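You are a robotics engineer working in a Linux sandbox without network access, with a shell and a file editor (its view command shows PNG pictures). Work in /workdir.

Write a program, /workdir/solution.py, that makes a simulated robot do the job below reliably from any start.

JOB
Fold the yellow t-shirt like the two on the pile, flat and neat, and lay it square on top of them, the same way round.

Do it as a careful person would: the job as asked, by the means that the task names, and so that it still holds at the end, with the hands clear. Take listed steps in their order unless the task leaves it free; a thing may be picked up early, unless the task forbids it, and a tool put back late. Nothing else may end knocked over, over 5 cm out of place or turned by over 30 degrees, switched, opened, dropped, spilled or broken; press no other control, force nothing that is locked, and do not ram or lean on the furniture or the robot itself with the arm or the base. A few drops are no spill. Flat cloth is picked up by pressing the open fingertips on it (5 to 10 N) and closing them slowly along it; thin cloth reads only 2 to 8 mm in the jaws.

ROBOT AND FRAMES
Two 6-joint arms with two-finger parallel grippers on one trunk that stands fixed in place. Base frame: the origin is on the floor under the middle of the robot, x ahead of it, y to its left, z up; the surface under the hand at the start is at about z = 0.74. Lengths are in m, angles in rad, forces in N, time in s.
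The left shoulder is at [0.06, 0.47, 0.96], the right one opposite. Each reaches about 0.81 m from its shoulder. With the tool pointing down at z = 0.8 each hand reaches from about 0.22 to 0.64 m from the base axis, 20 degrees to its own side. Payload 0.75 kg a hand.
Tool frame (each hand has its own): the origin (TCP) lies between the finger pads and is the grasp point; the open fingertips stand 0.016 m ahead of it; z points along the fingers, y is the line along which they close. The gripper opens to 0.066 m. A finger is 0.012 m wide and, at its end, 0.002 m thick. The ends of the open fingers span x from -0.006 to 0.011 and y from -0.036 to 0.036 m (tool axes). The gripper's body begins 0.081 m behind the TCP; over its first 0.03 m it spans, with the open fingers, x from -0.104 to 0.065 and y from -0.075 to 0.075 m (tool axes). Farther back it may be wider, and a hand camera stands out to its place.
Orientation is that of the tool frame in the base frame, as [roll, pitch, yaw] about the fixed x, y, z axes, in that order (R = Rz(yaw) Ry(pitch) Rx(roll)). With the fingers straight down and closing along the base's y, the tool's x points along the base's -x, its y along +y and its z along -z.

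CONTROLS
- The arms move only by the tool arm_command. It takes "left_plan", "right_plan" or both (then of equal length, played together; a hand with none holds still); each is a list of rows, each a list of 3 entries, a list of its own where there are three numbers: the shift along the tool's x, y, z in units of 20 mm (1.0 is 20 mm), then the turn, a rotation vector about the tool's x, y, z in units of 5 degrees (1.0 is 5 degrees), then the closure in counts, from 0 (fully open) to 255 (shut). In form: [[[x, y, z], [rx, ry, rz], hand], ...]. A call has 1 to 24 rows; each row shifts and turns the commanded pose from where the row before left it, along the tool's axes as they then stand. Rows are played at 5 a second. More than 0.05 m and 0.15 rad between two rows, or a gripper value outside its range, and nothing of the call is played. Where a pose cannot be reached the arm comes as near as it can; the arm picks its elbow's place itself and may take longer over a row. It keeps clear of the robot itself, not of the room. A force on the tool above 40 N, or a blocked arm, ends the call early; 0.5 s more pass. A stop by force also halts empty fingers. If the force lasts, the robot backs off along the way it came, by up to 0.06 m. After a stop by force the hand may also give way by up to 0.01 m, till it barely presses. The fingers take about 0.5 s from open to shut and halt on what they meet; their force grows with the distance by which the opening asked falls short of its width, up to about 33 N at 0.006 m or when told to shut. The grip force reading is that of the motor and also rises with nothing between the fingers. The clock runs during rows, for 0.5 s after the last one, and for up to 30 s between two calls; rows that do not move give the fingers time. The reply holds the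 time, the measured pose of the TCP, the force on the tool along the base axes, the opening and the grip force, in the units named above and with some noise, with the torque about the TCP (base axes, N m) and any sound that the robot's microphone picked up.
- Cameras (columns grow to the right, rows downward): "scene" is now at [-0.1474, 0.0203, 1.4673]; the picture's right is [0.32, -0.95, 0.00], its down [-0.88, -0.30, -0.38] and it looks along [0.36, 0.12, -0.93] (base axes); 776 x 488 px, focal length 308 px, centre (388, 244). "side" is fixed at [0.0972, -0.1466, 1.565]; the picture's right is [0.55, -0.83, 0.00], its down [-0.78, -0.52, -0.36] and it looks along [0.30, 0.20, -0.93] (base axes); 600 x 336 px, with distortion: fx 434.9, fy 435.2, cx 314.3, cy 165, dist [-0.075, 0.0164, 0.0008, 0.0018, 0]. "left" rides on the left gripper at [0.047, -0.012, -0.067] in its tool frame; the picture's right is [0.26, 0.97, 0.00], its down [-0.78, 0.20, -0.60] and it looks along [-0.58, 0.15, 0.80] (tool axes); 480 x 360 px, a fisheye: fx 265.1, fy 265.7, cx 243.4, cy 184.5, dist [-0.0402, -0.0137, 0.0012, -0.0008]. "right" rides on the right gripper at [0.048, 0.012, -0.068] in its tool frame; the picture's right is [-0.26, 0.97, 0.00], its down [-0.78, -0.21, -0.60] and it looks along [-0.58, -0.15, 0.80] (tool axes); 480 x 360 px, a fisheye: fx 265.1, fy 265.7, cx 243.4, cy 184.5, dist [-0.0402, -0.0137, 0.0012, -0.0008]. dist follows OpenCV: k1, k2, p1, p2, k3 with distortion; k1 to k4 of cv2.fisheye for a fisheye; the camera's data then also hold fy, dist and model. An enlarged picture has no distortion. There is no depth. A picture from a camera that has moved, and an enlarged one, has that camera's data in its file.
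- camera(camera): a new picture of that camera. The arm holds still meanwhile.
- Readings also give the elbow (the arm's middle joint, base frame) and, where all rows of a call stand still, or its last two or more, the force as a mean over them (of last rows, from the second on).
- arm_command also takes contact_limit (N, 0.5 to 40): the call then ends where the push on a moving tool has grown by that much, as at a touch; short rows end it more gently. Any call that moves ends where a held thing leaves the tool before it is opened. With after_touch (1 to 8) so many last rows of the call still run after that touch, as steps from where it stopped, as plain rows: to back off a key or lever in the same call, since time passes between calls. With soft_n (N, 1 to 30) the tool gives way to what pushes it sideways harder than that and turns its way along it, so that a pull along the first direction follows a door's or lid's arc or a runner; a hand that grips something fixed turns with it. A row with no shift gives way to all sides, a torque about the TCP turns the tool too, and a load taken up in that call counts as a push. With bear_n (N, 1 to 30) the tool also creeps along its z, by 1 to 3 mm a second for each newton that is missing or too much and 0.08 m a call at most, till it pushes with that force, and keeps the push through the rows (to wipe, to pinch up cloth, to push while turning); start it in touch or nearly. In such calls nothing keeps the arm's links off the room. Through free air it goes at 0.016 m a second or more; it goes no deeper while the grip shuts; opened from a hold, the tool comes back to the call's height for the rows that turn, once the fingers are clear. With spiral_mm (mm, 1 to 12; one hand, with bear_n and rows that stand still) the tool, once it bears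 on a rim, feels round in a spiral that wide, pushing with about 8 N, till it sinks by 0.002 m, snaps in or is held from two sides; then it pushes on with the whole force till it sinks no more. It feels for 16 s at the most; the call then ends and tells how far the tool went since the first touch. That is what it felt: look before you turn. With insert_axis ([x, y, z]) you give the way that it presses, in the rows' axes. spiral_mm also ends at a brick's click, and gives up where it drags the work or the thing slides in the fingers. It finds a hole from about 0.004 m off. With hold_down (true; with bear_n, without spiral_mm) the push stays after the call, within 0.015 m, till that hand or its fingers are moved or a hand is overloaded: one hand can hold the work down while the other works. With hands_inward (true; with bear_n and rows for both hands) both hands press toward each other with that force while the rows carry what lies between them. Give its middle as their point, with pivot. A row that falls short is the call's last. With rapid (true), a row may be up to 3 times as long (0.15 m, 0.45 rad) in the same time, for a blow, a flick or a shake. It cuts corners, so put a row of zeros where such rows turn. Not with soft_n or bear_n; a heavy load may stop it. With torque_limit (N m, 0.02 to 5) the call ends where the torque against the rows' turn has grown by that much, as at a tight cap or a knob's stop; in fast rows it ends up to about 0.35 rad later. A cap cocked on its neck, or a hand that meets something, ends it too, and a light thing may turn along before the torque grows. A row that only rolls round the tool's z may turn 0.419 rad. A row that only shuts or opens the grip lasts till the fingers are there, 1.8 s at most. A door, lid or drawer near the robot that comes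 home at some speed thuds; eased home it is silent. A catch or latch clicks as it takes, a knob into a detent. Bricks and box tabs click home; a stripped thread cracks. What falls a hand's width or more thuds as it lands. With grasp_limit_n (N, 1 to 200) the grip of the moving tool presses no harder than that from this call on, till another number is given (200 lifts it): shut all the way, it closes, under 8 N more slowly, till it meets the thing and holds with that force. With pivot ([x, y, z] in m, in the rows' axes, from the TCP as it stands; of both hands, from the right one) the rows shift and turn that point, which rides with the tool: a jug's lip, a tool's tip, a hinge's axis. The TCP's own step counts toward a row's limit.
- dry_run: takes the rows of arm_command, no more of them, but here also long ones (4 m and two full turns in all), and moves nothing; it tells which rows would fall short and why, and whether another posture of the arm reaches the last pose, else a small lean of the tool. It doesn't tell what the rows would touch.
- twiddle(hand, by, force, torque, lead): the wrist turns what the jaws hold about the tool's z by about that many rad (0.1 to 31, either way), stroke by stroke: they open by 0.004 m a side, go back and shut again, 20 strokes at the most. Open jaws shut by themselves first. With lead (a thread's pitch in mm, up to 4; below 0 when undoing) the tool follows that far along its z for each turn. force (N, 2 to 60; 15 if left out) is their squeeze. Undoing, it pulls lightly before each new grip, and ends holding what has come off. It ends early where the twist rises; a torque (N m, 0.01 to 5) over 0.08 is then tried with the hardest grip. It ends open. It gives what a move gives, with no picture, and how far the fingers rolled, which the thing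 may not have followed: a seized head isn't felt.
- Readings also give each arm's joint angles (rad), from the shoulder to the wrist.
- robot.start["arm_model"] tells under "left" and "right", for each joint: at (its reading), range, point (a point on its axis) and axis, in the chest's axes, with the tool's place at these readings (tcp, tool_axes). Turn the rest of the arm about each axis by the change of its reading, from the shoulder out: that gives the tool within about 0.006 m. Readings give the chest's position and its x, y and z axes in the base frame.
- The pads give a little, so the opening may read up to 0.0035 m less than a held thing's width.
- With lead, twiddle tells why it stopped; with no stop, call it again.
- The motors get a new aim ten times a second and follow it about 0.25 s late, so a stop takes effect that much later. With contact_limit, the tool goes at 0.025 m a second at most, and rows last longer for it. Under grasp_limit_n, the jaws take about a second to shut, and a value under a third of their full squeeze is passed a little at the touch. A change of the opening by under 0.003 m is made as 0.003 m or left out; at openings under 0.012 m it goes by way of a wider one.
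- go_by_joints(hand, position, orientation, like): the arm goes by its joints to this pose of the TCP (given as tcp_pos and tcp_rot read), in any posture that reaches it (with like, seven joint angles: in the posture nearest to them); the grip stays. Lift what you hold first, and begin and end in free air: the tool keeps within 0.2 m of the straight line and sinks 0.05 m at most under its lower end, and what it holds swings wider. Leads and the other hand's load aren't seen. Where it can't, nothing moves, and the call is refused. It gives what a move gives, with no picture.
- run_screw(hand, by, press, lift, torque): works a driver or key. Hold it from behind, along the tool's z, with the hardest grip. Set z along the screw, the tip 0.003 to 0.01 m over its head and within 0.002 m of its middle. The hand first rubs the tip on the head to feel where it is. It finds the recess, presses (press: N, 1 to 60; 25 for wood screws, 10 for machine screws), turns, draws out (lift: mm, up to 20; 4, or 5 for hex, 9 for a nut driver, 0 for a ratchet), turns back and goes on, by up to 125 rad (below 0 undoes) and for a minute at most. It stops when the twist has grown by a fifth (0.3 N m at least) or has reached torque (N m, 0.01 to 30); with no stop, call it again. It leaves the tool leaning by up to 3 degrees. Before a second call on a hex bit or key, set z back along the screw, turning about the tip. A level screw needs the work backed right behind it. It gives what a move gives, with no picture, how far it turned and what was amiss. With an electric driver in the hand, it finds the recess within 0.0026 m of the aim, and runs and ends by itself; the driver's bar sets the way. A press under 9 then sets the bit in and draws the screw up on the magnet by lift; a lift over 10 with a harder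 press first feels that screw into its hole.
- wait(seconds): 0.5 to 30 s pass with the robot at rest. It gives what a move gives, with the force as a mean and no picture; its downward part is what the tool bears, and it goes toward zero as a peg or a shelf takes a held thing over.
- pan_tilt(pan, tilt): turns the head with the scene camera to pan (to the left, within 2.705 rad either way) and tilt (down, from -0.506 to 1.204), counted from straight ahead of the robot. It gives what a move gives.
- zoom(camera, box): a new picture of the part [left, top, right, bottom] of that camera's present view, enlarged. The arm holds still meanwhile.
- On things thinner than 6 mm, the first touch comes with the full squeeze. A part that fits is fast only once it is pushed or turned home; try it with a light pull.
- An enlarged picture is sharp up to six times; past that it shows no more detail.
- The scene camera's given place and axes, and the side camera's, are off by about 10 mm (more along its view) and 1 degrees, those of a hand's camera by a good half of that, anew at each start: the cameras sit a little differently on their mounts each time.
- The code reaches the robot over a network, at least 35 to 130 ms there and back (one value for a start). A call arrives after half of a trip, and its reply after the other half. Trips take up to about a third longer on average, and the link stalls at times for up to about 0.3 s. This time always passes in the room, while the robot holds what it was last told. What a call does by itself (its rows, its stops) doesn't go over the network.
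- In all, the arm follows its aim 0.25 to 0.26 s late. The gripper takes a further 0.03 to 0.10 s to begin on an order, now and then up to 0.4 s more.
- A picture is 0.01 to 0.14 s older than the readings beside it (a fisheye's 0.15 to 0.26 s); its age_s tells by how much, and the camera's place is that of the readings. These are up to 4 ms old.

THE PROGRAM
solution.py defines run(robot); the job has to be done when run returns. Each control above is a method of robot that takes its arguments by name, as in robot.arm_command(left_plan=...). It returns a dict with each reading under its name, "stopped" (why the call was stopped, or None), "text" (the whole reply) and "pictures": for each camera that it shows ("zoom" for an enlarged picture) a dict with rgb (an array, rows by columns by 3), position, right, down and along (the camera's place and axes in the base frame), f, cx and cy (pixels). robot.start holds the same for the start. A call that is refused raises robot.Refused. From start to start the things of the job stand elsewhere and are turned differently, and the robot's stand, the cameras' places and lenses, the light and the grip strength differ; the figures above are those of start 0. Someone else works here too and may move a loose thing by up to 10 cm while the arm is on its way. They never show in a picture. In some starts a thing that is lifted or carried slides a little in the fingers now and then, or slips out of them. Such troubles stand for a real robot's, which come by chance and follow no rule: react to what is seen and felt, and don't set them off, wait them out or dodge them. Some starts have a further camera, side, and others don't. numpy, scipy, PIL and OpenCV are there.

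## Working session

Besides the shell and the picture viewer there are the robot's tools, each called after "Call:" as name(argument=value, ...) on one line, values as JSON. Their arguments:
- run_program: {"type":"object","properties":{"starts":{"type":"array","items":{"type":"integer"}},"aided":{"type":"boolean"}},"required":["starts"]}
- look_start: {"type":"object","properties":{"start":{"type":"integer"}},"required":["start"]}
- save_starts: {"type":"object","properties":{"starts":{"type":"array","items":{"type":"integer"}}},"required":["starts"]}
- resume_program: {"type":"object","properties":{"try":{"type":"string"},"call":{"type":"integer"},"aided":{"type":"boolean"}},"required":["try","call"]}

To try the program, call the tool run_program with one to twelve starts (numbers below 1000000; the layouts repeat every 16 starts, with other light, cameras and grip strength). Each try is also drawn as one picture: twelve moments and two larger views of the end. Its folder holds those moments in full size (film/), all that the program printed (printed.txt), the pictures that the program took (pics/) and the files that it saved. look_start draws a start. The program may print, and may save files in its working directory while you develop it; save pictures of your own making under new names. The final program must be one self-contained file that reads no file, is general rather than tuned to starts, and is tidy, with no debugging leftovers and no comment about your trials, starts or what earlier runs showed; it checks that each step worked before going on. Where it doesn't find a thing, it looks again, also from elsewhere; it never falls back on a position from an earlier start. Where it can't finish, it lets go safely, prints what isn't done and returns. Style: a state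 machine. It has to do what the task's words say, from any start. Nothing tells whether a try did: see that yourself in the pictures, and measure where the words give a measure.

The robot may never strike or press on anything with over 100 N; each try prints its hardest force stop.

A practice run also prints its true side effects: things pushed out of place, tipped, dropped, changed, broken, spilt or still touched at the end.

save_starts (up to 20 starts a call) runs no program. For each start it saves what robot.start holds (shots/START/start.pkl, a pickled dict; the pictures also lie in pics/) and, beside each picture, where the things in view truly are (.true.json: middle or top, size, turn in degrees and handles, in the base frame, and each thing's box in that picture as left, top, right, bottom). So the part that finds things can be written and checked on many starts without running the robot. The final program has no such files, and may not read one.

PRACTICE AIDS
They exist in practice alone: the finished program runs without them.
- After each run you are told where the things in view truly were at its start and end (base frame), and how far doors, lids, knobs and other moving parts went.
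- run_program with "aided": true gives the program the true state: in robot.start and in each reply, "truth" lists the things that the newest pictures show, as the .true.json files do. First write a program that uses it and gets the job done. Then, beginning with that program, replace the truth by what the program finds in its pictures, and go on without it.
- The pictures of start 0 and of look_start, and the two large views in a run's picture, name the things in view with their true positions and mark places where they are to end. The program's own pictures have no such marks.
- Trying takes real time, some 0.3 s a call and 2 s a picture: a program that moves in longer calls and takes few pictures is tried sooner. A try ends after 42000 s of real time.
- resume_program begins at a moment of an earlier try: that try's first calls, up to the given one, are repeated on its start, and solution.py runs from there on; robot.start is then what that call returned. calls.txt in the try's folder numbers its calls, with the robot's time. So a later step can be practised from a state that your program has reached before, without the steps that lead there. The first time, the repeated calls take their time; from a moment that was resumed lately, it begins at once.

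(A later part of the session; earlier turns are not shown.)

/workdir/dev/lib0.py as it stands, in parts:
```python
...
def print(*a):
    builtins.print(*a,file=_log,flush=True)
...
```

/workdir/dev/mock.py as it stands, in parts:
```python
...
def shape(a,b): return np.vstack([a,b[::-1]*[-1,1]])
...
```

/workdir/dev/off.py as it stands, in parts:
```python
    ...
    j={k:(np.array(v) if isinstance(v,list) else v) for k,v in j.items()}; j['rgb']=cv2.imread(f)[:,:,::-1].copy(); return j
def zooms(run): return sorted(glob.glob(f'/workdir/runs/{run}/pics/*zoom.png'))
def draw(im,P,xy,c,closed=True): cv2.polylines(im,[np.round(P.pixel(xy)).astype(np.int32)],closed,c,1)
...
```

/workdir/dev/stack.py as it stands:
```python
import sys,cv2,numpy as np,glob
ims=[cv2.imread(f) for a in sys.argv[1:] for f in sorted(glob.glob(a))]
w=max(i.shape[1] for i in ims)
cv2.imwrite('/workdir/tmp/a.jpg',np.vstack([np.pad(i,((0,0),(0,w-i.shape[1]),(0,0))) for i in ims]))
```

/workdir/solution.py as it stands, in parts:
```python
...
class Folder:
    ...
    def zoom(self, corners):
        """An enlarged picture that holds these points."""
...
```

```bash
cd /workdir; for s in 20 5 9; do echo "=== $s"; grep -v "^  \. " runs/011_start$s/log.txt | cut -c1-260; done
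```

```text
=== 20
STATE survey call=0 t=0.0 real=0
   camera 4 [ 0.008  0.004 -0.014  0.02   0.021 -0.018] {'left': array([-0.003,  0.006]), 'right': array([ 0.002, -0.006])} 0.002927440835012361
STATE assess call=8 t=8.3 real=22
   truth look [[0.3, -0.007, 0.742], [0.36, -0.076, 0.755], [0.432, -0.097, 0.752], [0.372, 0.105, 0.741]] [0.491, -0.052, 0.755] open 0.24 top 0.8
   hem 0.41 collar -0.024 0.601 0.0000 body [0.106 0.16 ] sleeves [-1. -1.] 0.028335157127171554 False
STATE open_heap call=12 t=11.3 real=30
   pinch left meet [0.365 0.103] place [0.365 0.103] cost 0.21 fingers [ 0.057 -0.29  -0.955] y [0.981 0.194 0.   ] right meet [ 0.433 -0.083] place [ 0.433 -0.083] cost 0.23 fingers [ 0.059  0.29  -0.955] y [-0.98   0.201  0.   ]
   spot [0.51 0.04] [1. 0.]
STATE assess call=24 t=34.8 real=550
   truth look [[0.285, 0.169, 0.742], [0.293, -0.123, 0.745], [0.515, -0.177, 0.744], [0.519, 0.233, 0.75]] [0.541, 0.02, 0.742] open 0.75 top 0.781
   hem 0.86 collar -0.016 0.083 0.0045 body [0.006 0.008] sleeves [0.205 0.211] 0.08400781188126018 False
STATE hang_by_shoulders call=28 t=37.7 real=561
   pinch left meet [0.546 0.159] place [0.56  0.167] cost 0.22 fingers [ 0.137 -0.262 -0.955] y [0.886 0.463 0.   ] right meet [ 0.565 -0.062] place [ 0.579 -0.069] cost 0.27 fingers [ 0.212  0.43  -0.878] y [-0.897  0.443  0.   ]
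   spot [0.26 0.12] [ 0.985 -0.174] 0.2223439555597647
   print False
STATE assess call=36 t=55.1 real=736
   truth look [[0.644, 0.164, 0.742], [0.573, -0.077, 0.749], [0.378, -0.087, 0.755], [0.385, 0.273, 0.745]] [0.382, 0.075, 0.764] open 0.76 top 0.791
   hem 0.63 collar 0.022 0.076 0.0009 body [0.047 0.038] sleeves [0.151 0.125] 0.08652109338594277 False
STATE open_heap call=40 t=58.1 real=751
   pinch left meet [0.387 0.27 ] place [0.387 0.27 ] cost 0.28 fingers [ 0.084 -0.283 -0.955] y [0.959 0.284 0.   ] right meet [ 0.546 -0.057] place [ 0.546 -0.057] cost 0.67 fingers [ 0.026  0.479 -0.878] y [-0.998  0.055 -0.   ]
   spot [0.51 0.04] [1. 0.]
STATE assess call=52 t=81.7 real=1043
   truth look [[0.428, -0.002, 0.745], [0.529, -0.174, 0.742], [0.307, -0.103, 0.748], [0.515, 0.229, 0.758]] [0.373, 0.12, 0.742] open 0.61 top 0.785
   hem 0.56 collar 0.022 0.138 0.0045 body [0.073 0.048] sleeves [0.081 0.13 ] 0.07323749995891776 False
STATE open_heap call=56 t=84.5 real=1054
   pinch left meet [0.526 0.223] place [0.526 0.223] cost 0.28 fingers [ 0.105 -0.276 -0.955] y [0.935 0.354 0.   ] right meet [ 0.51  -0.154] place [ 0.51  -0.154] cost 0.39 fingers [-0.012  0.198 -0.98 ] y [-0.998 -0.06  -0.   ]
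   spot [0.51 0.04] [1. 0.]
STATE assess call=68 t=107.8 real=1406
   truth look [[0.422, 0.003, 0.744], [0.534, -0.175, 0.742], [0.354, -0.12, 0.748], [0.5, 0.233, 0.747]] [0.406, 0.109, 0.742] open 0.5 top 0.786
   hem 0.62 collar 0.006 0.186 0.0040 body [0.086 0.066] sleeves [-1. -1.] 0.05905546956845833 False
STATE open_heap call=72 t=110.6 real=1424
   pinch left meet [0.511 0.227] place [0.511 0.227] cost 0.24 fingers [ 0.14  -0.26  -0.955] y [ 0.88   0.475 -0.   ] right meet [ 0.514 -0.158] place [ 0.514 -0.158] cost 0.38 fingers [-0.006  0.199 -0.98 ] y [-1.    -0.028 -0.   ]
   spot [0.51 0.04] [1. 0.]
STATE assess call=84 t=138.5 real=1854
   truth look [[0.432, -0.001, 0.744], [0.538, -0.165, 0.742], [0.343, -0.115, 0.749], [0.512, 0.223, 0.743]] [0.402, 0.116, 0.742] open 0.54 top 0.791
   hem 0.63 collar 0.000 0.168 0.0041 body [0.068 0.068] sleeves [-0.031  0.154] 0.06362421686985928 False
STATE open_heap call=88 t=141.3 real=1875
   pinch left meet [0.523 0.221] place [0.523 0.221] cost 0.18 fingers [ 0.19  -0.226 -0.955] y [ 0.765  0.644 -0.   ] right meet [ 0.525 -0.159] place [ 0.525 -0.159] cost 0.21 fingers [ 0.143  0.259 -0.955] y [-0.875  0.483  0.   ]
   spot [0.51 0.04] [1. 0.]
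STATE assess call=100 t=168.4 real=2338
   truth look [[0.445, -0.001, 0.745], [0.527, -0.157, 0.742], [0.347, -0.115, 0.748], [0.554, 0.24, 0.749]] [0.395, 0.116, 0.742] open 0.57 top 0.788
   hem 0.62 collar -0.022 0.161 0.0040 body [0.065 0.079] sleeves [0.021 0.18 ] 0.06724453178870873 False
=== 5
STATE survey call=0 t=0.0 real=0
   camera 4 [ 0.012  0.006 -0.011 -0.001  0.002  0.006] {'left': array([0.002, 0.004]), 'right': array([-0.003, -0.005])} 0.0015465712183879066
STATE assess call=8 t=8.0 real=23
   truth look [[0.364, -0.043, 0.742], [0.45, -0.075, 0.755], [0.523, -0.06, 0.751], [0.375, 0.089, 0.741]] [0.554, 0.009, 0.755] open 0.24 top 0.8
   hem 0.43 collar -0.024 0.603 -0.0000 body [0.076 0.126] sleeves [-1. -1.] 0.03009687595345816 False
STATE open_heap call=12 t=10.9 real=33
   pinch left meet [0.371 0.08 ] place [0.371 0.08 ] cost 0.07 fingers [ 0.182 -0.233 -0.955] y [ 0.789  0.615 -0.   ] right meet [ 0.527 -0.054] place [ 0.527 -0.054] cost 0.42 fingers [-0.039  0.478 -0.878] y [-0.997 -0.081 -0.   ]
   spot [ 0.53 -0.01] [1. 0.]
STATE assess call=24 t=33.8 real=534
   truth look [[0.3, 0.158, 0.742], [0.282, -0.135, 0.748], [0.524, -0.215, 0.746], [0.539, 0.191, 0.746]] [0.599, -0.011, 0.742] open 0.79 top 0.779
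   hem 0.97 collar 0.006 0.060 0.0082 body [0.003 0.001] sleeves [0.22 0.21] 0.09582499755431284 True
STATE hang_by_shoulders call=28 t=36.7 real=544
   pinch left meet [0.574 0.101] place [0.589 0.107] cost 0.24 fingers [ 0.16  -0.355 -0.921] y [0.912 0.411 0.   ] right meet [ 0.574 -0.121] place [ 0.588 -0.129] cost 0.20 fingers [ 0.146  0.257 -0.955] y [-0.869  0.494 -0.   ]
   FAILED the shirt was moved
STATE recover call=30 t=40.5 real=553
STATE assess call=30 t=40.5 real=553
   truth look [[0.3, 0.158, 0.742], [0.282, -0.135, 0.748], [0.524, -0.215, 0.746], [0.539, 0.191, 0.746]] [0.599, -0.011, 0.742] open 0.79 top 0.779
   hem 0.97 collar 0.006 0.061 0.0083 body [0.004 0.001] sleeves [0.22 0.21] 0.09582421586708978 True
STATE hang_by_shoulders call=34 t=43.9 real=566
   pinch left meet [0.574 0.1  ] place [0.589 0.107] cost 0.24 fingers [ 0.16  -0.355 -0.921] y [0.912 0.411 0.   ] right meet [ 0.574 -0.122] place [ 0.588 -0.13 ] cost 0.20 fingers [ 0.146  0.257 -0.955] y [-0.869  0.494 -0.   ]
   FAILED the shirt was moved
STATE recover call=36 t=47.7 real=575
STATE assess call=36 t=47.7 real=575
   truth look [[0.3, 0.158, 0.742], [0.282, -0.135, 0.748], [0.524, -0.215, 0.746], [0.539, 0.191, 0.746]] [0.599, -0.011, 0.742] open 0.79 top 0.779
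   hem 0.97 collar 0.006 0.060 0.0083 body [0.003 0.001] sleeves [0.221 0.21 ] 0.09579609539635933 True
STATE hang_by_shoulders call=40 t=51.2 real=587
   pinch left meet [0.574 0.101] place [0.589 0.107] cost 0.24 fingers [ 0.16  -0.355 -0.921] y [0.912 0.411 0.   ] right meet [ 0.575 -0.121] place [ 0.589 -0.129] cost 0.22 fingers [ 0.146  0.257 -0.955] y [-0.869  0.494 -0.   ]
   FAILED the shirt was moved
=== 9
STATE survey call=0 t=0.0 real=0
   camera 4 [-0.012  0.009 -0.005  0.01   0.001  0.004] {'left': array([0.002, 0.004]), 'right': array([-0.   , -0.005])} 0.002790636162458388
STATE assess call=8 t=7.9 real=22
   truth look [[0.293, -0.102, 0.742], [0.37, -0.151, 0.755], [0.445, -0.151, 0.752], [0.331, 0.025, 0.741]] [0.489, -0.091, 0.755] open 0.24 top 0.8
   hem 0.43 collar -0.024 0.602 -0.0000 body [0.084 0.133] sleeves [-1. -1.] 0.029511718810990267 False
STATE open_heap call=12 t=10.8 real=30
   pinch left meet [0.328 0.019] place [0.328 0.019] cost 0.09 fingers [ 0.126 -0.267 -0.955] y [0.905 0.426 0.   ] right meet [ 0.449 -0.143] place [ 0.449 -0.143] cost 0.30 fingers [ 0.025  0.294 -0.955] y [-0.996  0.086  0.   ]
   spot [ 0.56 -0.01] [1. 0.]
STATE assess call=24 t=33.6 real=539
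   truth look [[0.329, 0.145, 0.742], [0.317, -0.149, 0.746], [0.572, -0.23, 0.75], [0.584, 0.184, 0.741]] [0.573, -0.028, 0.742] open 0.79 top 0.774
   hem 0.93 collar -0.016 0.095 0.0049 body [0.005 0.006] sleeves [0.225 0.213] 0.09280000246945516 False
STATE hang_by_shoulders call=28 t=36.5 real=552
   pinch left meet [0.609 0.115] place [0.623 0.121] cost 0.41 fingers [ 0.241 -0.511 -0.825] y [0.905 0.426 0.   ] right meet [ 0.615 -0.107] place [ 0.627 -0.118] cost 0.42 fingers [ 0.318  0.359 -0.878] y [-0.749  0.663  0.   ]
   FAILED the shirt was moved
STATE recover call=30 t=40.2 real=563
STATE assess call=30 t=40.2 real=563
   truth look [[0.329, 0.145, 0.742], [0.317, -0.149, 0.746], [0.572, -0.23, 0.75], [0.584, 0.184, 0.741]] [0.573, -0.028, 0.742] open 0.79 top 0.774
   hem 0.93 collar -0.016 0.095 0.0047 body [0.004 0.007] sleeves [0.226 0.212] 0.09280312648560629 False
STATE hang_by_shoulders call=34 t=43.7 real=580
   pinch left meet [0.609 0.115] place [0.623 0.122] cost 0.41 fingers [ 0.241 -0.511 -0.825] y [0.905 0.426 0.   ] right meet [ 0.615 -0.107] place [ 0.627 -0.117] cost 0.44 fingers [ 0.318  0.359 -0.878] y [-0.749  0.663  0.   ]
   FAILED the shirt was moved
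STATE recover call=36 t=47.5 real=589
STATE assess call=36 t=47.5 real=589
   truth look [[0.329, 0.145, 0.742], [0.317, -0.149, 0.746], [0.572, -0.23, 0.75], [0.584, 0.184, 0.741]] [0.573, -0.028, 0.742] open 0.79 top 0.774
   hem 0.93 collar -0.016 0.095 0.0047 body [0.004 0.006] sleeves [0.224 0.213] 0.09280547030025735 False
STATE hang_by_shoulders call=40 t=51.0 real=605
   pinch left meet [0.609 0.114] place [0.624 0.12 ] cost 0.41 fingers [ 0.238 -0.512 -0.825] y [0.907 0.421 0.   ] right meet [ 0.615 -0.108] place [ 0.627 -0.119] cost 0.41 fingers [ 0.32   0.357 -0.878] y [-0.745  0.667  0.   ]
   FAILED the shirt was moved
```

```bash
cd /workdir; python3 dev/stack.py "runs/011_start20/mont0.jpg" "runs/011_start5/mont0.jpg"; python3 -c "
import cv2; print(cv2.imread('/workdir/tmp/a.jpg').shape)"
```

```text
(3120, 1560, 3)
```

View /workdir/runs/011_start20/mont0.jpg

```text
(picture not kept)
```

```bash
cd /workdir; for s in 11 3 13; do echo "=== $s"; grep -v "^  \. " runs/011_start$s/log.txt | cut -c1-230 | head -40; done
```

```text
=== 11
STATE survey call=0 t=0.0 real=0
   camera 4 [ 0.007 -0.002 -0.007  0.001 -0.003 -0.021] {'left': array([-0.001,  0.007]), 'right': array([ 0.   , -0.006])} 0.0033439699708079896
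STATE assess call=8 t=7.7 real=22
   truth look [[0.33, 0.018, 0.742], [0.371, -0.064, 0.755], [0.435, -0.102, 0.752], [0.428, 0.108, 0.741]] [0.504, -0.073, 0.755] open 0.24 top 0.8
   hem 0.39 collar -0.024 0.600 -0.0000 body [0.113 0.156] sleeves [-1. -1.] 0.02921328173656066 False
STATE open_heap call=12 t=10.6 real=31
   pinch left meet [0.412 0.105] place [0.412 0.105] cost 0.30 fingers [-0.004 -0.295 -0.955] y [ 1.    -0.013  0.   ] right meet [ 0.44  -0.092] place [ 0.44  -0.092] cost 0.17 fingers [ 0.124  0.268 -0.955] y [-0.908  0.419  0. 
   spot [0.56 0.  ] [1. 0.]
STATE assess call=24 t=28.0 real=437
   truth look [[0.332, 0.146, 0.742], [0.328, -0.146, 0.751], [0.571, -0.213, 0.745], [0.58, 0.208, 0.744]] [0.548, -0.016, 0.742] open 0.75 top 0.775
   hem 0.93 collar -0.016 0.106 0.0038 body [0.003 0.004] sleeves [0.211 0.223] 0.08931015596142408 False
STATE open_heap call=28 t=30.8 real=448
   pinch left meet [0.581 0.202] place [0.581 0.202] cost 0.32 fingers [ 0.066 -0.288 -0.955] y [0.975 0.223 0.   ] right meet [ 0.335 -0.125] place [ 0.335 -0.125] cost 0.03 fingers [ 0.203  0.215 -0.955] y [-0.726  0.688 -0.   ]
   spot [0.56 0.  ] [1. 0.]
STATE assess call=40 t=52.9 real=750
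   truth look [[0.41, -0.021, 0.749], [0.563, -0.201, 0.749], [0.333, -0.089, 0.75], [0.566, 0.212, 0.747]] [0.424, 0.128, 0.742] open 0.58 top 0.779
   hem 0.66 collar 0.024 0.150 0.0018 body [0.044 0.09 ] sleeves [0.054 0.129] 0.07303984726274634 False
STATE open_heap call=44 t=55.6 real=760
   pinch left meet [0.573 0.204] place [0.573 0.204] cost 0.27 fingers [ 0.114 -0.273 -0.955] y [0.923 0.386 0.   ] right meet [ 0.563 -0.187] place [ 0.563 -0.187] cost 0.29 fingers [ 0.087  0.282 -0.955] y [-0.955  0.296  0.   ]
   spot [0.56 0.  ] [1. 0.]
STATE assess call=56 t=77.4 real=1067
   truth look [[0.449, -0.021, 0.753], [0.563, -0.198, 0.744], [0.348, -0.076, 0.75], [0.561, 0.2, 0.751]] [0.446, 0.136, 0.742] open 0.61 top 0.781
   hem 0.67 collar 0.022 0.142 0.0028 body [0.041 0.1  ] sleeves [0.078 0.135] 0.07532500106284153 False
STATE open_heap call=60 t=80.4 real=1077
   pinch left meet [0.569 0.198] place [0.569 0.198] cost 0.22 fingers [ 0.158 -0.25  -0.955] y [0.845 0.534 0.   ] right meet [ 0.563 -0.187] place [ 0.563 -0.187] cost 0.19 fingers [ 0.175  0.238 -0.955] y [-0.805  0.593  0.   ]
   spot [0.56 0.  ] [1. 0.]
STATE assess call=72 t=97.7 real=1331
   truth look [[0.444, -0.034, 0.76], [0.557, -0.199, 0.759], [0.348, -0.088, 0.749], [0.564, 0.192, 0.757]] [0.443, 0.127, 0.742] open 0.6 top 0.783
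   hem 0.66 collar 0.012 0.142 0.0034 body [0.046 0.101] sleeves [0.064 0.149] 0.07597343973020254 False
STATE open_heap call=76 t=100.5 real=1342
   pinch left meet [0.574 0.19 ] place [0.574 0.19 ] cost 0.26 fingers [ 0.117 -0.271 -0.955] y [0.919 0.395 0.   ] right meet [ 0.568 -0.191] place [ 0.568 -0.191] cost 0.14 fingers [ 0.211  0.207 -0.955] y [-0.7    0.715  0.   ]
   spot [0.56 0.  ] [1. 0.]
STATE assess call=88 t=122.5 real=1681
   truth look [[0.485, -0.026, 0.746], [0.592, -0.216, 0.76], [0.416, -0.082, 0.749], [0.567, 0.198, 0.766]] [0.523, 0.127, 0.742] open 0.43 top 0.784
   hem 0.67 collar 0.022 0.221 0.0028 body [0.156 0.117] sleeves [-1. -1.] 0.054385936267981924 False
STATE open_heap call=92 t=125.3 real=1704
   pinch left meet [0.585 0.199] place [0.585 0.199] cost 0.29 fingers [ 0.099 -0.278 -0.955] y [0.942 0.336 0.   ] right meet [ 0.592 -0.201] place [ 0.592 -0.201] cost 0.23 fingers [ 0.155  0.252 -0.955] y [-0.851  0.525  0.   ]
   spot [0.56 0.  ] [1. 0.]
STATE assess call=104 t=142.9 real=1939
   truth look [[0.461, -0.038, 0.757], [0.567, -0.203, 0.748], [0.371, -0.084, 0.749], [0.565, 0.19, 0.783]] [0.469, 0.13, 0.742] open 0.58 top 0.794
=== 3
STATE survey call=0 t=0.0 real=0
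   camera 4 [-0.005  0.001 -0.006  0.008 -0.     0.01 ] {'left': array([-0.002,  0.005]), 'right': array([ 0.003, -0.005])} 0.0032544224342455465
STATE assess call=8 t=8.7 real=23
   truth look [[0.244, 0.0, 0.742], [0.305, -0.068, 0.755], [0.377, -0.089, 0.752], [0.315, 0.112, 0.741]] [0.436, -0.042, 0.755] open 0.24 top 0.8
   hem 0.39 collar -0.024 0.602 -0.0000 body [0.06  0.136] sleeves [-1. -1.] 0.02978046888619727 False
STATE open_heap call=12 t=11.8 real=33
   pinch left meet [0.299 0.105] place [0.299 0.105] cost 0.16 fingers [ 0.071 -0.287 -0.955] y [0.971 0.24  0.   ] right meet [ 0.378 -0.084] place [ 0.378 -0.084] cost 0.21 fingers [ 0.059  0.289 -0.955] y [-0.98   0.201  0.   ]
   spot [ 0.51 -0.01] [1. 0.]
STATE assess call=24 t=29.8 real=419
   truth look [[0.292, 0.149, 0.742], [0.284, -0.144, 0.744], [0.509, -0.226, 0.741], [0.519, 0.188, 0.745]] [0.598, -0.021, 0.742] open 0.8 top 0.776
   hem 0.95 collar 0.010 0.059 0.0088 body [0.042 0.002] sleeves [0.234 0.208] 0.09687343600697 True
STATE hang_by_shoulders call=28 t=32.4 real=430
   pinch left meet [0.552 0.097] place [0.567 0.104] cost 0.20 fingers [ 0.131 -0.265 -0.955] y [0.897 0.443 0.   ] right meet [ 0.554 -0.125] place [ 0.568 -0.133] cost 0.21 fingers [ 0.137  0.262 -0.955] y [-0.886  0.463  0.   ]
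   spot [0.24 0.05] [1. 0.] 0.22178955196188072
   print True
STATE assess call=36 t=50.2 real=627
   truth look [[0.584, 0.159, 0.742], [0.585, -0.011, 0.742], [0.335, -0.165, 0.752], [0.368, 0.236, 0.757]] [0.268, 0.056, 0.744] open 0.88 top 0.777
   hem 0.55 collar 0.010 0.014 0.0087 body [0.011 0.054] sleeves [0.218 0.21 ] 0.10583906139376185 False
STATE open_heap call=40 t=53.0 real=637
   pinch left meet [0.567 0.166] place [0.567 0.166] cost 0.43 fingers [-0.06  -0.289 -0.955] y [ 0.979 -0.204  0.   ] right meet [ 0.337 -0.158] place [ 0.337 -0.158] cost 0.18 fingers [ 0.039  0.293 -0.955] y [-0.991  0.134  0. 
   spot [ 0.53 -0.02] [1. 0.]
STATE assess call=52 t=76.6 real=937
   truth look [[0.549, 0.185, 0.742], [0.417, 0.039, 0.742], [0.562, -0.234, 0.753], [0.325, 0.115, 0.751]] [0.394, -0.106, 0.742] open 0.62 top 0.771
   hem 0.62 collar 0.010 0.152 0.0009 body [0.115 0.036] sleeves [0.042 0.181] 0.07679921917511999 False
STATE open_heap call=56 t=79.5 real=953
   pinch left meet [0.543 0.195] place [0.543 0.195] cost 0.30 fingers [ 0.074 -0.286 -0.955] y [0.968 0.25  0.   ] right meet [ 0.555 -0.219] place [ 0.555 -0.219] cost 0.30 fingers [ 0.089  0.282 -0.955] y [-0.953  0.303 -0.   ]
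   spot [ 0.51 -0.01] [1. 0.]
STATE assess call=68 t=105.8 real=1367
   truth look [[0.52, 0.183, 0.754], [0.411, 0.044, 0.741], [0.514, -0.227, 0.756], [0.327, 0.119, 0.751]] [0.395, -0.102, 0.742] open 0.55 top 0.78
   hem 0.61 collar 0.000 0.166 0.0007 body [0.102 0.035] sleeves [0.003 0.189] 0.0665968744166066 False
STATE open_heap call=72 t=108.5 real=1378
   pinch left meet [0.521 0.198] place [0.521 0.198] cost 0.29 fingers [ 0.078 -0.285 -0.955] y [0.964 0.265 0.   ] right meet [ 0.513 -0.212] place [ 0.513 -0.212] cost 0.32 fingers [ 0.056  0.29  -0.955] y [-0.982  0.191 -0.   ]
   spot [ 0.51 -0.01] [1. 0.]
STATE assess call=84 t=131.6 real=1708
   truth look [[0.522, 0.184, 0.748], [0.439, 0.041, 0.742], [0.507, -0.23, 0.755], [0.357, 0.118, 0.741]] [0.416, -0.109, 0.742] open 0.5 top 0.778
   hem 0.59 collar -0.024 0.187 0.0031 body [0.09 0.07] sleeves [ 0.134 -0.051] 0.06263437469904046 False
STATE open_heap call=88 t=134.3 real=1727
   pinch left meet [0.516 0.197] place [0.516 0.197] cost 0.22 fingers [ 0.14  -0.26  -0.955] y [0.881 0.472 0.   ] right meet [ 0.51  -0.216] place [ 0.51  -0.216] cost 0.25 fingers [ 0.121  0.27  -0.955] y [-0.912  0.409  0.   ]
   spot [ 0.51 -0.01] [1. 0.]
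STATE assess call=100 t=157.1 real=2067
=== 13
STATE survey call=0 t=0.0 real=0
   camera 4 [ 0.01   0.003 -0.009 -0.014  0.003  0.003] {'left': array([0.003, 0.003]), 'right': array([-0.004, -0.003])} 0.0017914570212385994
STATE assess call=8 t=8.2 real=22
   truth look [[0.236, 0.013, 0.742], [0.298, -0.055, 0.755], [0.37, -0.074, 0.752], [0.305, 0.126, 0.741]] [0.429, -0.027, 0.755] open 0.24 top 0.8
   hem 0.40 collar -0.024 0.602 -0.0000 body [0.079 0.145] sleeves [-1. -1.] 0.02861249995952634 False
STATE open_heap call=12 t=11.2 real=31
   pinch left meet [0.299 0.12 ] place [0.299 0.12 ] cost 0.16 fingers [ 0.079 -0.285 -0.955] y [0.964 0.266 0.   ] right meet [ 0.377 -0.065] place [ 0.377 -0.065] cost 0.21 fingers [ 0.055  0.29  -0.955] y [-0.983  0.186  0.   ]
   spot [0.52 0.02] [1. 0.]
STATE assess call=24 t=33.5 real=534
   truth look [[0.284, 0.176, 0.742], [0.277, -0.119, 0.745], [0.528, -0.184, 0.741], [0.531, 0.232, 0.744]] [0.516, 0.005, 0.742] open 0.75 top 0.771
   hem 0.94 collar 0.002 0.092 0.0046 body [0.005 0.003] sleeves [0.211 0.216] 0.0866054673709952 False
STATE hang_by_shoulders call=28 t=36.3 real=550
   pinch left meet [0.546 0.134] place [0.561 0.14 ] cost 0.22 fingers [ 0.128 -0.267 -0.955] y [0.902 0.432 0.   ] right meet [ 0.56  -0.089] place [ 0.574 -0.096] cost 0.21 fingers [ 0.185  0.343 -0.921] y [-0.881  0.474  0.   ]
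   FAILED the shirt was moved
STATE recover call=30 t=40.2 real=561
STATE assess call=30 t=40.2 real=561
   truth look [[0.284, 0.176, 0.742], [0.277, -0.119, 0.745], [0.528, -0.184, 0.741], [0.531, 0.232, 0.744]] [0.516, 0.005, 0.742] open 0.75 top 0.771
   hem 0.95 collar 0.002 0.093 0.0040 body [0.005 0.002] sleeves [0.212 0.217] 0.08663672177297137 False
STATE open_heap call=34 t=43.8 real=576
   pinch left meet [0.528 0.223] place [0.528 0.223] cost 0.36 fingers [ 0.023 -0.295 -0.955] y [0.997 0.078 0.   ] right meet [ 0.292 -0.101] place [ 0.292 -0.101] cost 0.03 fingers [ 0.178  0.236 -0.955] y [-0.799  0.602  0.   ]
   spot [0.52 0.02] [1. 0.]
STATE assess call=46 t=62.0 real=799
   truth look [[0.386, 0.013, 0.751], [0.508, -0.178, 0.752], [0.304, -0.078, 0.747], [0.523, 0.226, 0.764]] [0.384, 0.142, 0.743] open 0.59 top 0.782
   hem 0.64 collar 0.002 0.147 0.0038 body [0.045 0.097] sleeves [0.055 0.154] 0.07295469076651487 False
STATE open_heap call=50 t=64.8 real=817
   pinch left meet [0.544 0.229] place [0.544 0.229] cost 0.22 fingers [ 0.164 -0.246 -0.955] y [0.832 0.555 0.   ] right meet [ 0.524 -0.16 ] place [ 0.524 -0.16 ] cost 0.22 fingers [ 0.132  0.265 -0.955] y [-0.895  0.445  0.   ]
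   spot [0.52 0.02] [1. 0.]
STATE assess call=62 t=83.1 real=1056
   truth look [[0.411, -0.005, 0.747], [0.535, -0.209, 0.755], [0.368, -0.1, 0.741], [0.572, 0.22, 0.759]] [0.43, 0.127, 0.742] open 0.56 top 0.78
   hem 0.67 collar -0.008 0.155 0.0039 body [0.065 0.12 ] sleeves [0.04  0.164] 0.06990390913719509 False
STATE open_heap call=66 t=85.9 real=1070
   pinch left meet [0.585 0.218] place [0.585 0.218] cost 0.27 fingers [ 0.123 -0.268 -0.955] y [ 0.909  0.418 -0.   ] right meet [ 0.547 -0.189] place [ 0.547 -0.189] cost 0.27 fingers [ 0.103  0.277 -0.955] y [-0.937  0.349  0. 
   spot [0.52 0.02] [1. 0.]
STATE assess call=78 t=108.5 real=1411
   truth look [[0.408, -0.01, 0.757], [0.545, -0.207, 0.75], [0.311, -0.077, 0.745], [0.521, 0.219, 0.765]] [0.403, 0.14, 0.742] open 0.62 top 0.785
   hem 0.65 collar 0.010 0.141 0.0035 body [0.053 0.119] sleeves [0.059 0.151] 0.07705078129985937 False
STATE open_heap call=82 t=111.3 real=1423
   pinch left meet [0.542 0.22 ] place [0.542 0.22 ] cost 0.26 fingers [ 0.128 -0.266 -0.955] y [0.901 0.434 0.   ] right meet [ 0.551 -0.184] place [ 0.551 -0.184] cost 0.22 fingers [ 0.146  0.257 -0.955] y [-0.87   0.493 -0.   ]
   TEXT ['time_s: 116.7', "left joints allow a turn about the tool's z of: [2.094, -4.014]", "right joints allow a turn about the tool's z of: [3.84, -2.269]", 'stops so far: 1, the hardest at 46 N', 'stopped in row 6 (left hand):
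   FAILED stopped in row 6 (left hand): the force on the tool passed its limit at 46 N (the readings are from after the stop); the commanded pose is now the measured one
```

```bash
cd /workdir; cat > dev/pick.py <<'E'
"""pick.py cols size run:i,j,k ...  -> tmp/a.jpg"""
import sys,cv2,glob,numpy as np
cols,S=int(sys.argv[1]),int(sys.argv[2]); T=[]
for a in sys.argv[3:]:
    r,ids=a.split(':')
    for d in sorted(glob.glob(f'/workdir/runs/{r}')):
        fs=sorted(glob.glob(d+'/v[0-9]*.jpg'))
        sel=[f for f in fs if any((i.isdigit() and int(i)==int(f.split('/')[-1][1:3])) or (not i.isdigit() and i in f.split('/')[-1]) for i in ids.split(','))]
        for f in sel:
            im=cv2.imread(f); k=min(S/im.shape[1],S/im.shape[0]); im=cv2.resize(im,None,fx=k,fy=k,interpolation=cv2.INTER_AREA)[:S,:S]
            o=np.zeros((S,S,3),np.uint8); o[:im.shape[0],:im.shape[1]]=im
            cv2.putText(o,d.split('/')[-1].replace('start','')+' '+f.split('/')[-1][1:-4],(3,13),0,.42,(255,0,0),1); T.append(o)
T+=[T[0]*0]*(-len(T)%cols)
cv2.imwrite('/workdir/tmp/a.jpg',np.vstack([np.hstack(T[i:i+cols]) for i in range(0,len(T),cols)]))
E
python3 dev/pick.py 4 390 011_start3:3,4,5,6 011_start5:3,4 011_start9:3,4 011_start11:3,4 011_start13:3,4
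```

```text
(no output)
```

View /workdir/tmp/a.jpg

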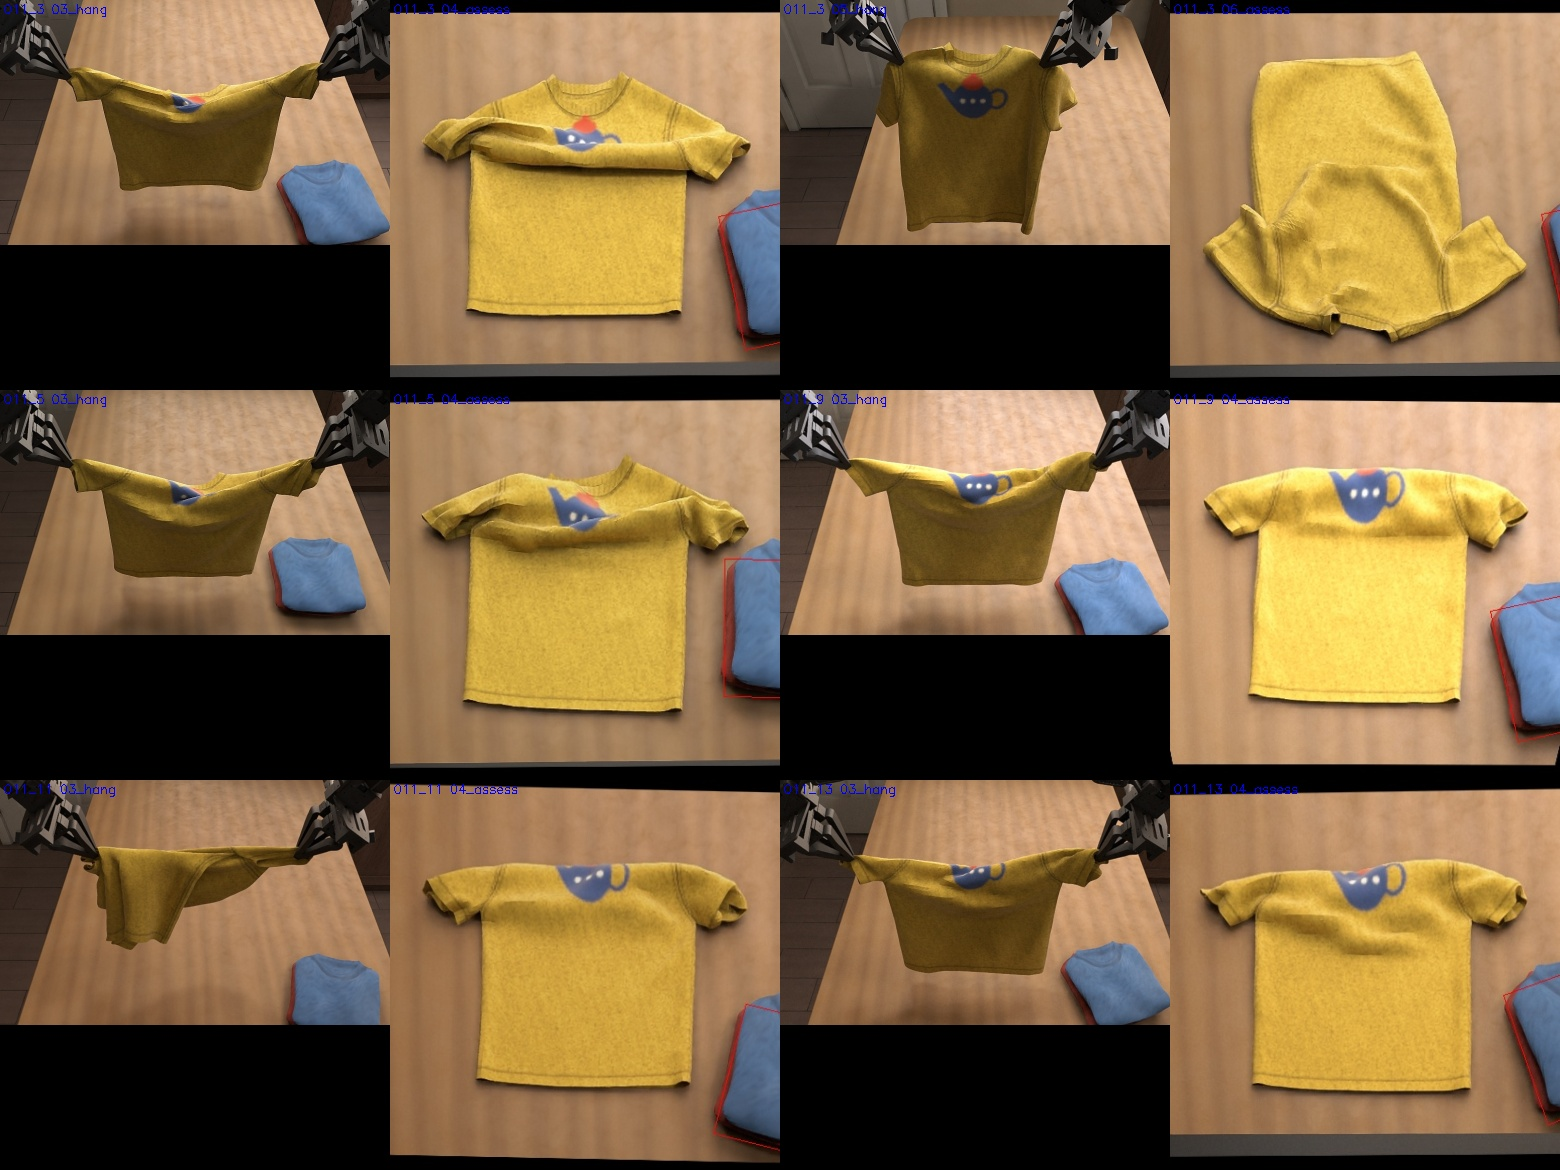

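```bash
cd /workdir; ls runs/006_start20 runs/009_start20; cat runs/006_start20/calls.txt | cut -c1-150 | head -40; ls runs/006_start20/pics; cat runs/006_start20/log.txt | cut -c1-200 | head -60
```

```text
runs/006_start20:
calls.txt
film
film.png
log.txt
mont0.jpg
pics
printed.txt
solution.py

runs/009_start20:
calls.txt
film
film.png
log.txt
mont0.jpg
pics
printed.txt
solution.py
1 1.2 s pan_tilt
2 1.3 s camera
3 4.4 s arm_command
4 5.4 s arm_command
5 7.0 s arm_command
6 8.2 s arm_command
7 10.7 s arm_command
8 10.8 s zoom
9 16.0 s arm_command
10 17.8 s arm_command
11 20.4 s arm_command
12 20.6 s zoom
13 24.2 s arm_command
14 25.3 s arm_command
15 27.1 s arm_command
16 30.5 s arm_command
17 30.6 s zoom
18 35.3 s arm_command
19 37.1 s arm_command
20 40.3 s arm_command
21 40.4 s zoom
000_left.json
000_left.png
000_right.json
000_right.png
000_scene.json
000_scene.png
000_side.json
000_side.png
002_scene.json
002_scene.png
009_zoom.json
009_zoom.png
014_zoom.json
014_zoom.png
021_zoom.json
021_zoom.png
026_zoom.json
026_zoom.png
[pressed] t=5.4 real=66 stop=None l: [0.359 0.101 0.76 ] err[ 4.453 -6.523 12.263] F[0.0, -0.6, 11.1] o=0.04 r: [ 0.436 -0.093  0.755] err[1.173 4.126 7.063] F[-0.4, -1.4, 6.3] o=0.04
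[closed] t=7.0 real=168 stop=None l: [0.357 0.099 0.76 ] err[ 1.953 -9.223  8.963] F[-0.3, -1.1, 6.1] o=0.0042 r: [ 0.435 -0.091  0.755] err[0.173 5.626 4.163] F[3.1, 2.8, 5.0] o=0.0028
[both] t=10.7 real=268 stop=None l: [0.417 0.292 1.105] err[ 0.257  2.068 -7.337] F[-1.4, -1.1, -4.6] o=0.004 r: [ 0.417 -0.119  1.1  ] err[  0.257   0.932 -11.837] F[3.2, 2.2, -5.5] o=0.0026
   truth hang {'own_corners': [[0.424, 0.223, 0.811], [0.434, -0.059, 0.823], [0.418, -0.124, 1.094], [0.421, 0.278, 1.093]], 'neck': [0.5, 0.078, 1.02], 'lies_open': 0.28, 'top_z': 1.114}
[both] t=16.0 real=376 stop=None l: [0.331 0.283 0.776] err[ 2.952 -4.391  2.159] F[3.4, -0.5, -2.0] o=0.004 r: [ 0.327 -0.117  0.769] err[-0.748  0.391 -5.441] F[7.3, 6.6, -7.2] o=0.0026
   truth laid {'own_corners': [[0.613, 0.233, 0.742], [0.616, -0.061, 0.747], [0.346, -0.13, 0.748], [0.348, 0.28, 0.748]], 'neck': [0.452, 0.073, 0.746], 'lies_open': 0.72, 'top_z': 0.769}
UNREACH right [ 0.611 -0.046  0.733] 1.2 0.0023860191661320583
[pressed] t=25.3 real=421 stop=None l: [0.608 0.221 0.76 ] err[ 2.036 -3.101 12.063] F[-11.1, 4.9, 13.6] o=0.0402 r: [ 0.609 -0.055  0.751] err[1.679 1.188 6.853] F[-13.1, -7.7, 8.9] o=0.0396
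[closed] t=27.1 real=595 stop=None l: [0.609 0.217 0.76 ] err[ 2.836 -7.101  9.463] F[1.5, 0.7, 10.6] o=0.0032 r: [ 0.608 -0.051  0.751] err[0.479 4.988 4.353] F[-6.6, -3.3, 5.5] o=0.003
[both] t=30.5 real=826 stop=None l: [0.299 0.225 1.167] err[ 1.757 -0.132 -4.737] F[1.2, -0.5, -4.7] o=0.0028 r: [ 0.298 -0.053  1.16 ] err[  1.057   1.532 -12.537] F[1.1, 1.7, -5.2] o=0.0028
   truth hang2 {'own_corners': [[0.301, 0.227, 1.147], [0.298, -0.058, 1.148], [0.285, -0.08, 0.847], [0.304, 0.243, 0.861]], 'neck': [0.275, 0.09, 0.79], 'lies_open': 0.18, 'top_z': 1.162}
UNREACH right [ 0.61  -0.045  0.755] 1.3 0.0021441616238354927
[both] t=35.3 real=1036 stop=None l: [0.605 0.219 0.768] err[-2.548 -2.991 -0.541] F[-13.6, 4.4, 3.1] o=0.0028 r: [ 0.608 -0.055  0.771] err[1.47  1.359 4.553] F[-2.9, -1.9, 4.9] o=0.0028
   truth laid2 {'own_corners': [[0.617, 0.226, 0.744], [0.623, -0.062, 0.742], [0.364, -0.088, 0.742], [0.356, 0.257, 0.743]], 'neck': [0.248, 0.078, 0.742], 'lies_open': 0.94, 'top_z': 0.772}
[end] t=40.3 real=1098 stop=None l: [0.223 0.518 1.   ] err[ 3.  -1.6 -0.5] F[5.6, 1.6, 2.1] o=0.0348 r: [ 0.223 -0.518  0.997] err[ 2.9  2.2 -3. ] F[5.7, -2.1, 2.2] o=0.0348
```

```bash
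cd /workdir; python3 dev/stack.py "runs/006_start*/mont0.jpg"; python3 -c "
import cv2; a=cv2.imread('/workdir/tmp/a.jpg'); print(a.shape)"; grep -n "  \. " runs/011_start3/log.txt | sed -n 1,22p | cut -c1-220
```

```text
(3597, 1560, 3)
2:  . t=4.0 real=9 n=10 l:[0.24  0.498 1.01 ] lag[ 0 -2  0] F[2 0 4] o=0.0 r:[ 0.241 -0.5    1.011] lag[1 0 1] F[1 0 3] o=0.0
3:  . t=7.3 real=18 n=11 l:[0.519 0.141 0.859] lag[-1  1 -1] F[-12   5   1] o=0.0 r:[ 0.518 -0.08   0.861] lag[-2  0  1] F[-12  -7   1] o=0.0
4:  . t=8.7 real=22 n=3 l:[0.381 0.157 0.855] lag[ 1 -3 -5] F[ 9 -6 -5] o=0.0 r:[ 0.382 -0.098  0.856] lag[ 2  2 -4] F[ 8  7 -3] o=0.0
7:  . t=11.8 real=29 n=11 l:[0.238 0.499 1.003] lag[-2 -1 -7] F[ 1  0 -6] o=32.0 r:[ 0.239 -0.497  1.005] lag[-1  3 -5] F[ 0  0 -6] o=32.0
12:  . t=15.4 real=43 n=12 l:[0.298 0.106 0.777] lag[-1  1  2] F[-5  7  4] o=43.9 r:[ 0.378 -0.084  0.78 ] lag[0 0 5] F[-2 -3  3] o=43.9
13:  . t=19.0 real=149 n=10 l:[0.299 0.106 0.746] lag[-1  1 -7] F[ 4 -5 -8] o=3.4 r:[ 0.375 -0.087  0.743] lag[ -3  -2 -10] F[ 2  3 -7] o=2.7
14:  . t=20.4 real=190 n=4 l:[0.296 0.108 0.89 ] lag[ -4   4 -10] F[ 0  0 -7] o=3.4 r:[ 0.376 -0.087  0.887] lag[ -2  -3 -13] F[ 0  0 -6] o=2.7
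16:  . t=22.1 real=238 n=4 l:[0.364 0.127 1.067] lag[  4   2 -13] F[ 0  0 -7] o=3.4 r:[ 0.36  -0.145  1.07 ] lag[  0   0 -10] F[-1  1 -5] o=2.7
17:  . t=23.1 real=263 n=1 l:[0.365 0.153 1.075] lag[ 5 -2 -5] F[ 8 -8  3] o=3.4 r:[ 0.363 -0.172  1.077] lag[ 3  3 -3] F[9 6 3] o=2.7
18:  . t=24.1 real=293 n=1 l:[0.365 0.183 1.076] lag[ 5 -2 -4] F[10 -7  2] o=3.4 r:[ 0.363 -0.202  1.078] lag[ 3  3 -2] F[9 6 3] o=2.7
19:  . t=28.0 real=388 n=15 l:[0.512 0.183 0.765] lag[ 2 -2  5] F[3 0 3] o=3.4 r:[ 0.512 -0.203  0.764] lag[2 2 4] F[2 0 4] o=2.7
20:  . t=29.8 real=419 n=6 l:[0.504 0.21  0.827] lag[ -6   0 -13] F[ 5 -2 -5] o=22.4 r:[ 0.503 -0.229  0.829] lag[ -7   1 -11] F[ 0  0 -6] o=21.8
22:  . t=32.4 real=427 n=10 l:[0.239 0.498 1.002] lag[-1 -2 -8] F[ 2  0 -4] o=32.3 r:[ 0.237 -0.497  1.004] lag[-3  3 -6] F[ 0  0 -6] o=31.6
27:  . t=36.4 real=438 n=14 l:[0.564 0.104 0.776] lag[-2  0  1] F[-4  2  4] o=32.3 r:[ 0.567 -0.136  0.779] lag[ 0 -3  4] F[-6 -4  3] o=31.6
28:  . t=39.2 real=479 n=10 l:[0.555 0.099 0.741] lag[  1   2 -12] F[ 19 -12  -5] o=2.0 r:[ 0.555 -0.125  0.742] lag[  1  -2 -11] F[16  9 -5] o=3.4
29:  . t=40.4 real=499 n=3 l:[0.55  0.099 0.835] lag[ -4   2 -25] F[ 1  0 -6] o=2.0 r:[ 0.55  -0.125  0.843] lag[ -4  -2 -17] F[ 1  1 -6] o=3.1
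31:  . t=43.0 real=534 n=6 l:[0.523 0.161 1.119] lag[  3   0 -11] F[-8  3 -9] o=2.0 r:[ 0.524 -0.06   1.116] lag[  4   0 -14] F[13  9  4] o=3.1
33:  . t=48.3 real=605 n=22 l:[0.298 0.155 0.761] lag[ 3 -6  6] F[1 0 2] o=2.4 r:[ 0.3   -0.056  0.76 ] lag[5 5 5] F[2 0 3] o=3.1
34:  . t=50.2 real=627 n=6 l:[0.268 0.174 0.828] lag[-4  4 -7] F[ 0  0 -7] o=22.4 r:[ 0.272 -0.075  0.824] lag[  0  -5 -11] F[-1  0 -7] o=22.1
36:  . t=53.0 real=633 n=11 l:[0.236 0.497 1.005] lag[-4 -3 -5] F[-4 -2 -6] o=32.3 r:[ 0.236 -0.498  1.006] lag[-4  2 -4] F[-2  2 -5] o=32.3
41:  . t=57.0 real=643 n=13 l:[0.566 0.163 0.778] lag[-1 -2  3] F[-2  0  3] o=44.2 r:[ 0.338 -0.155  0.782] lag[1 2 7] F[2 2 4] o=44.2
42:  . t=65.3 real=774 n=10 l:[0.564 0.165 0.742] lag[ -4  -2 -11] F[10 -5 -4] o=5.8 r:[ 0.337 -0.16   0.747] lag[ 1 -1 -6] F[ 4  3 -8] o=2.7
```

```bash
cd /workdir; python3 - <<'E'
import cv2,glob,numpy as np
T=[]
for d in sorted(glob.glob('runs/006_start*')):
    fs=sorted(glob.glob(d+'/pics/*zoom.png'))
    row=[]
    for f in fs[-3:]:
        im=cv2.imread(f); k=min(400/im.shape[1],260/im.shape[0]); im=cv2.resize(im,None,fx=k,fy=k,interpolation=cv2.INTER_AREA)
        o=np.zeros((260,400,3),np.uint8); o[:im.shape[0],:im.shape[1]]=im[:260,:400]; cv2.putText(o,d[-7:]+f[-13:-9],(3,13),0,.45,(255,255,0),1); row.append(o)
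    T.append(np.hstack(row+[row[0]*0]*(3-len(row))))
cv2.imwrite('tmp/a.jpg',np.vstack(T))
E
tail -60 runs/006_start20/solution.py
```

```text
import sys; sys.path.insert(0,'/workdir/dev')
from lib0 import *
def run(robot):
    b=Bot(robot); k=(start_no()-4)//16
    robot.pan_tilt(pan=0.0,tilt=0.85); b.scene()
    c=np.array(robot.start['truth'][0]['own_corners'])
    pinch(b,{'left':(c[3]+[-.012,-.005,0],-1.0),'right':(c[2]+[.005,.008,0],1.3)},tilt=.4,up=.12)
    b.move(left=(b.pos['left']+[0,0,.1],),right=(b.pos['right']+[0,0,.1],))
    yc=.085; S=.39
    both(b,[[.42,yc,1.1]],S,.7); b.zoom([.42,yc,.95],.36,'hang')
    if k in(0,1,2):
        both(b,[[.68,yc,1.03],[.6,yc,.99],[.37,yc,.775],[.33,yc,.76]],S)
    else:
        both(b,[[.2,yc,1.04],[.27,yc,.99],[.47,yc,.83],[.55,yc,.8],[.54,yc,.76]],S)
    release(b,H); park(b); topview(b,[.43,yc],'laid')
    c=corners(b); neck=np.array(b.truth[0]['neck']); hem=c[:2][np.argsort(-c[:2,1])]
    hm=hem.mean(0); u=unit(hem[0]-hem[1]); v=np.array([u[1],-u[0],0])
    if k==0:  # pull the flap over
        pinch(b,{'left':(neck+u*.085-v*.015,-1.4),'right':(neck-u*.085-v*.015,1.4)},tilt=.65)
        both(b,[[neck[0]-.06,neck[1],.82],[hm[0]-.34,neck[1],.78],[hm[0]-.37,neck[1],.755]],.18,.7,yaw=1.4,speed=.15)
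    if k in(1,2):
        pinch(b,{'left':(hem[0]-u*.015-v*.005,-1.2),'right':(hem[1]+u*.015-v*.005,1.2)},tilt=.4)
        both(b,[[.5,yc,.9],[.3,yc,1.16]],.26,.7); b.zoom([.3,yc,.95],.36,'hang2')
        if k==1: both(b,[[.2,yc,1.13],[.27,yc,1.08],[.58,yc,.78],[.61,yc,.755]],.26)
        else: both(b,[[.68,yc,1.14],[.6,yc,1.08],[.28,yc,.78],[.25,yc,.755]],.26)
    if k==3:
        pinch(b,{'left':(hem[0]-u*.015+v*.005,-1.4),'right':(hem[1]+u*.015+v*.005,1.4)},tilt=.4)
        both(b,[[.35,yc,.9],[.4,yc,1.16]],.26,.7); b.zoom([.4,yc,.95],.36,'hang2')
        both(b,[[.2,yc,1.13],[.27,yc,1.08],[.58,yc,.78],[.61,yc,.755]],.26)
    if k in(4,5):
        w=.12 if k==4 else .09
        pinch(b,{'left':(neck+u*w-v*(w*.25-.005),-1.2),'right':(neck-u*w-v*(w*.25-.005),1.2)},tilt=.6)
        both(b,[[.5,yc,.9],[.45,yc,1.14]],2*w,.8); b.zoom([.45,yc,.95],.36,'hang2')
        both(b,[[.66,yc,1.12],[.6,yc,1.07],[.3,yc,.78],[.26,yc,.755]],2*w,.7)
    release(b,H); park(b); topview(b,[.43,yc],'laid2')
    b.info('end')
```

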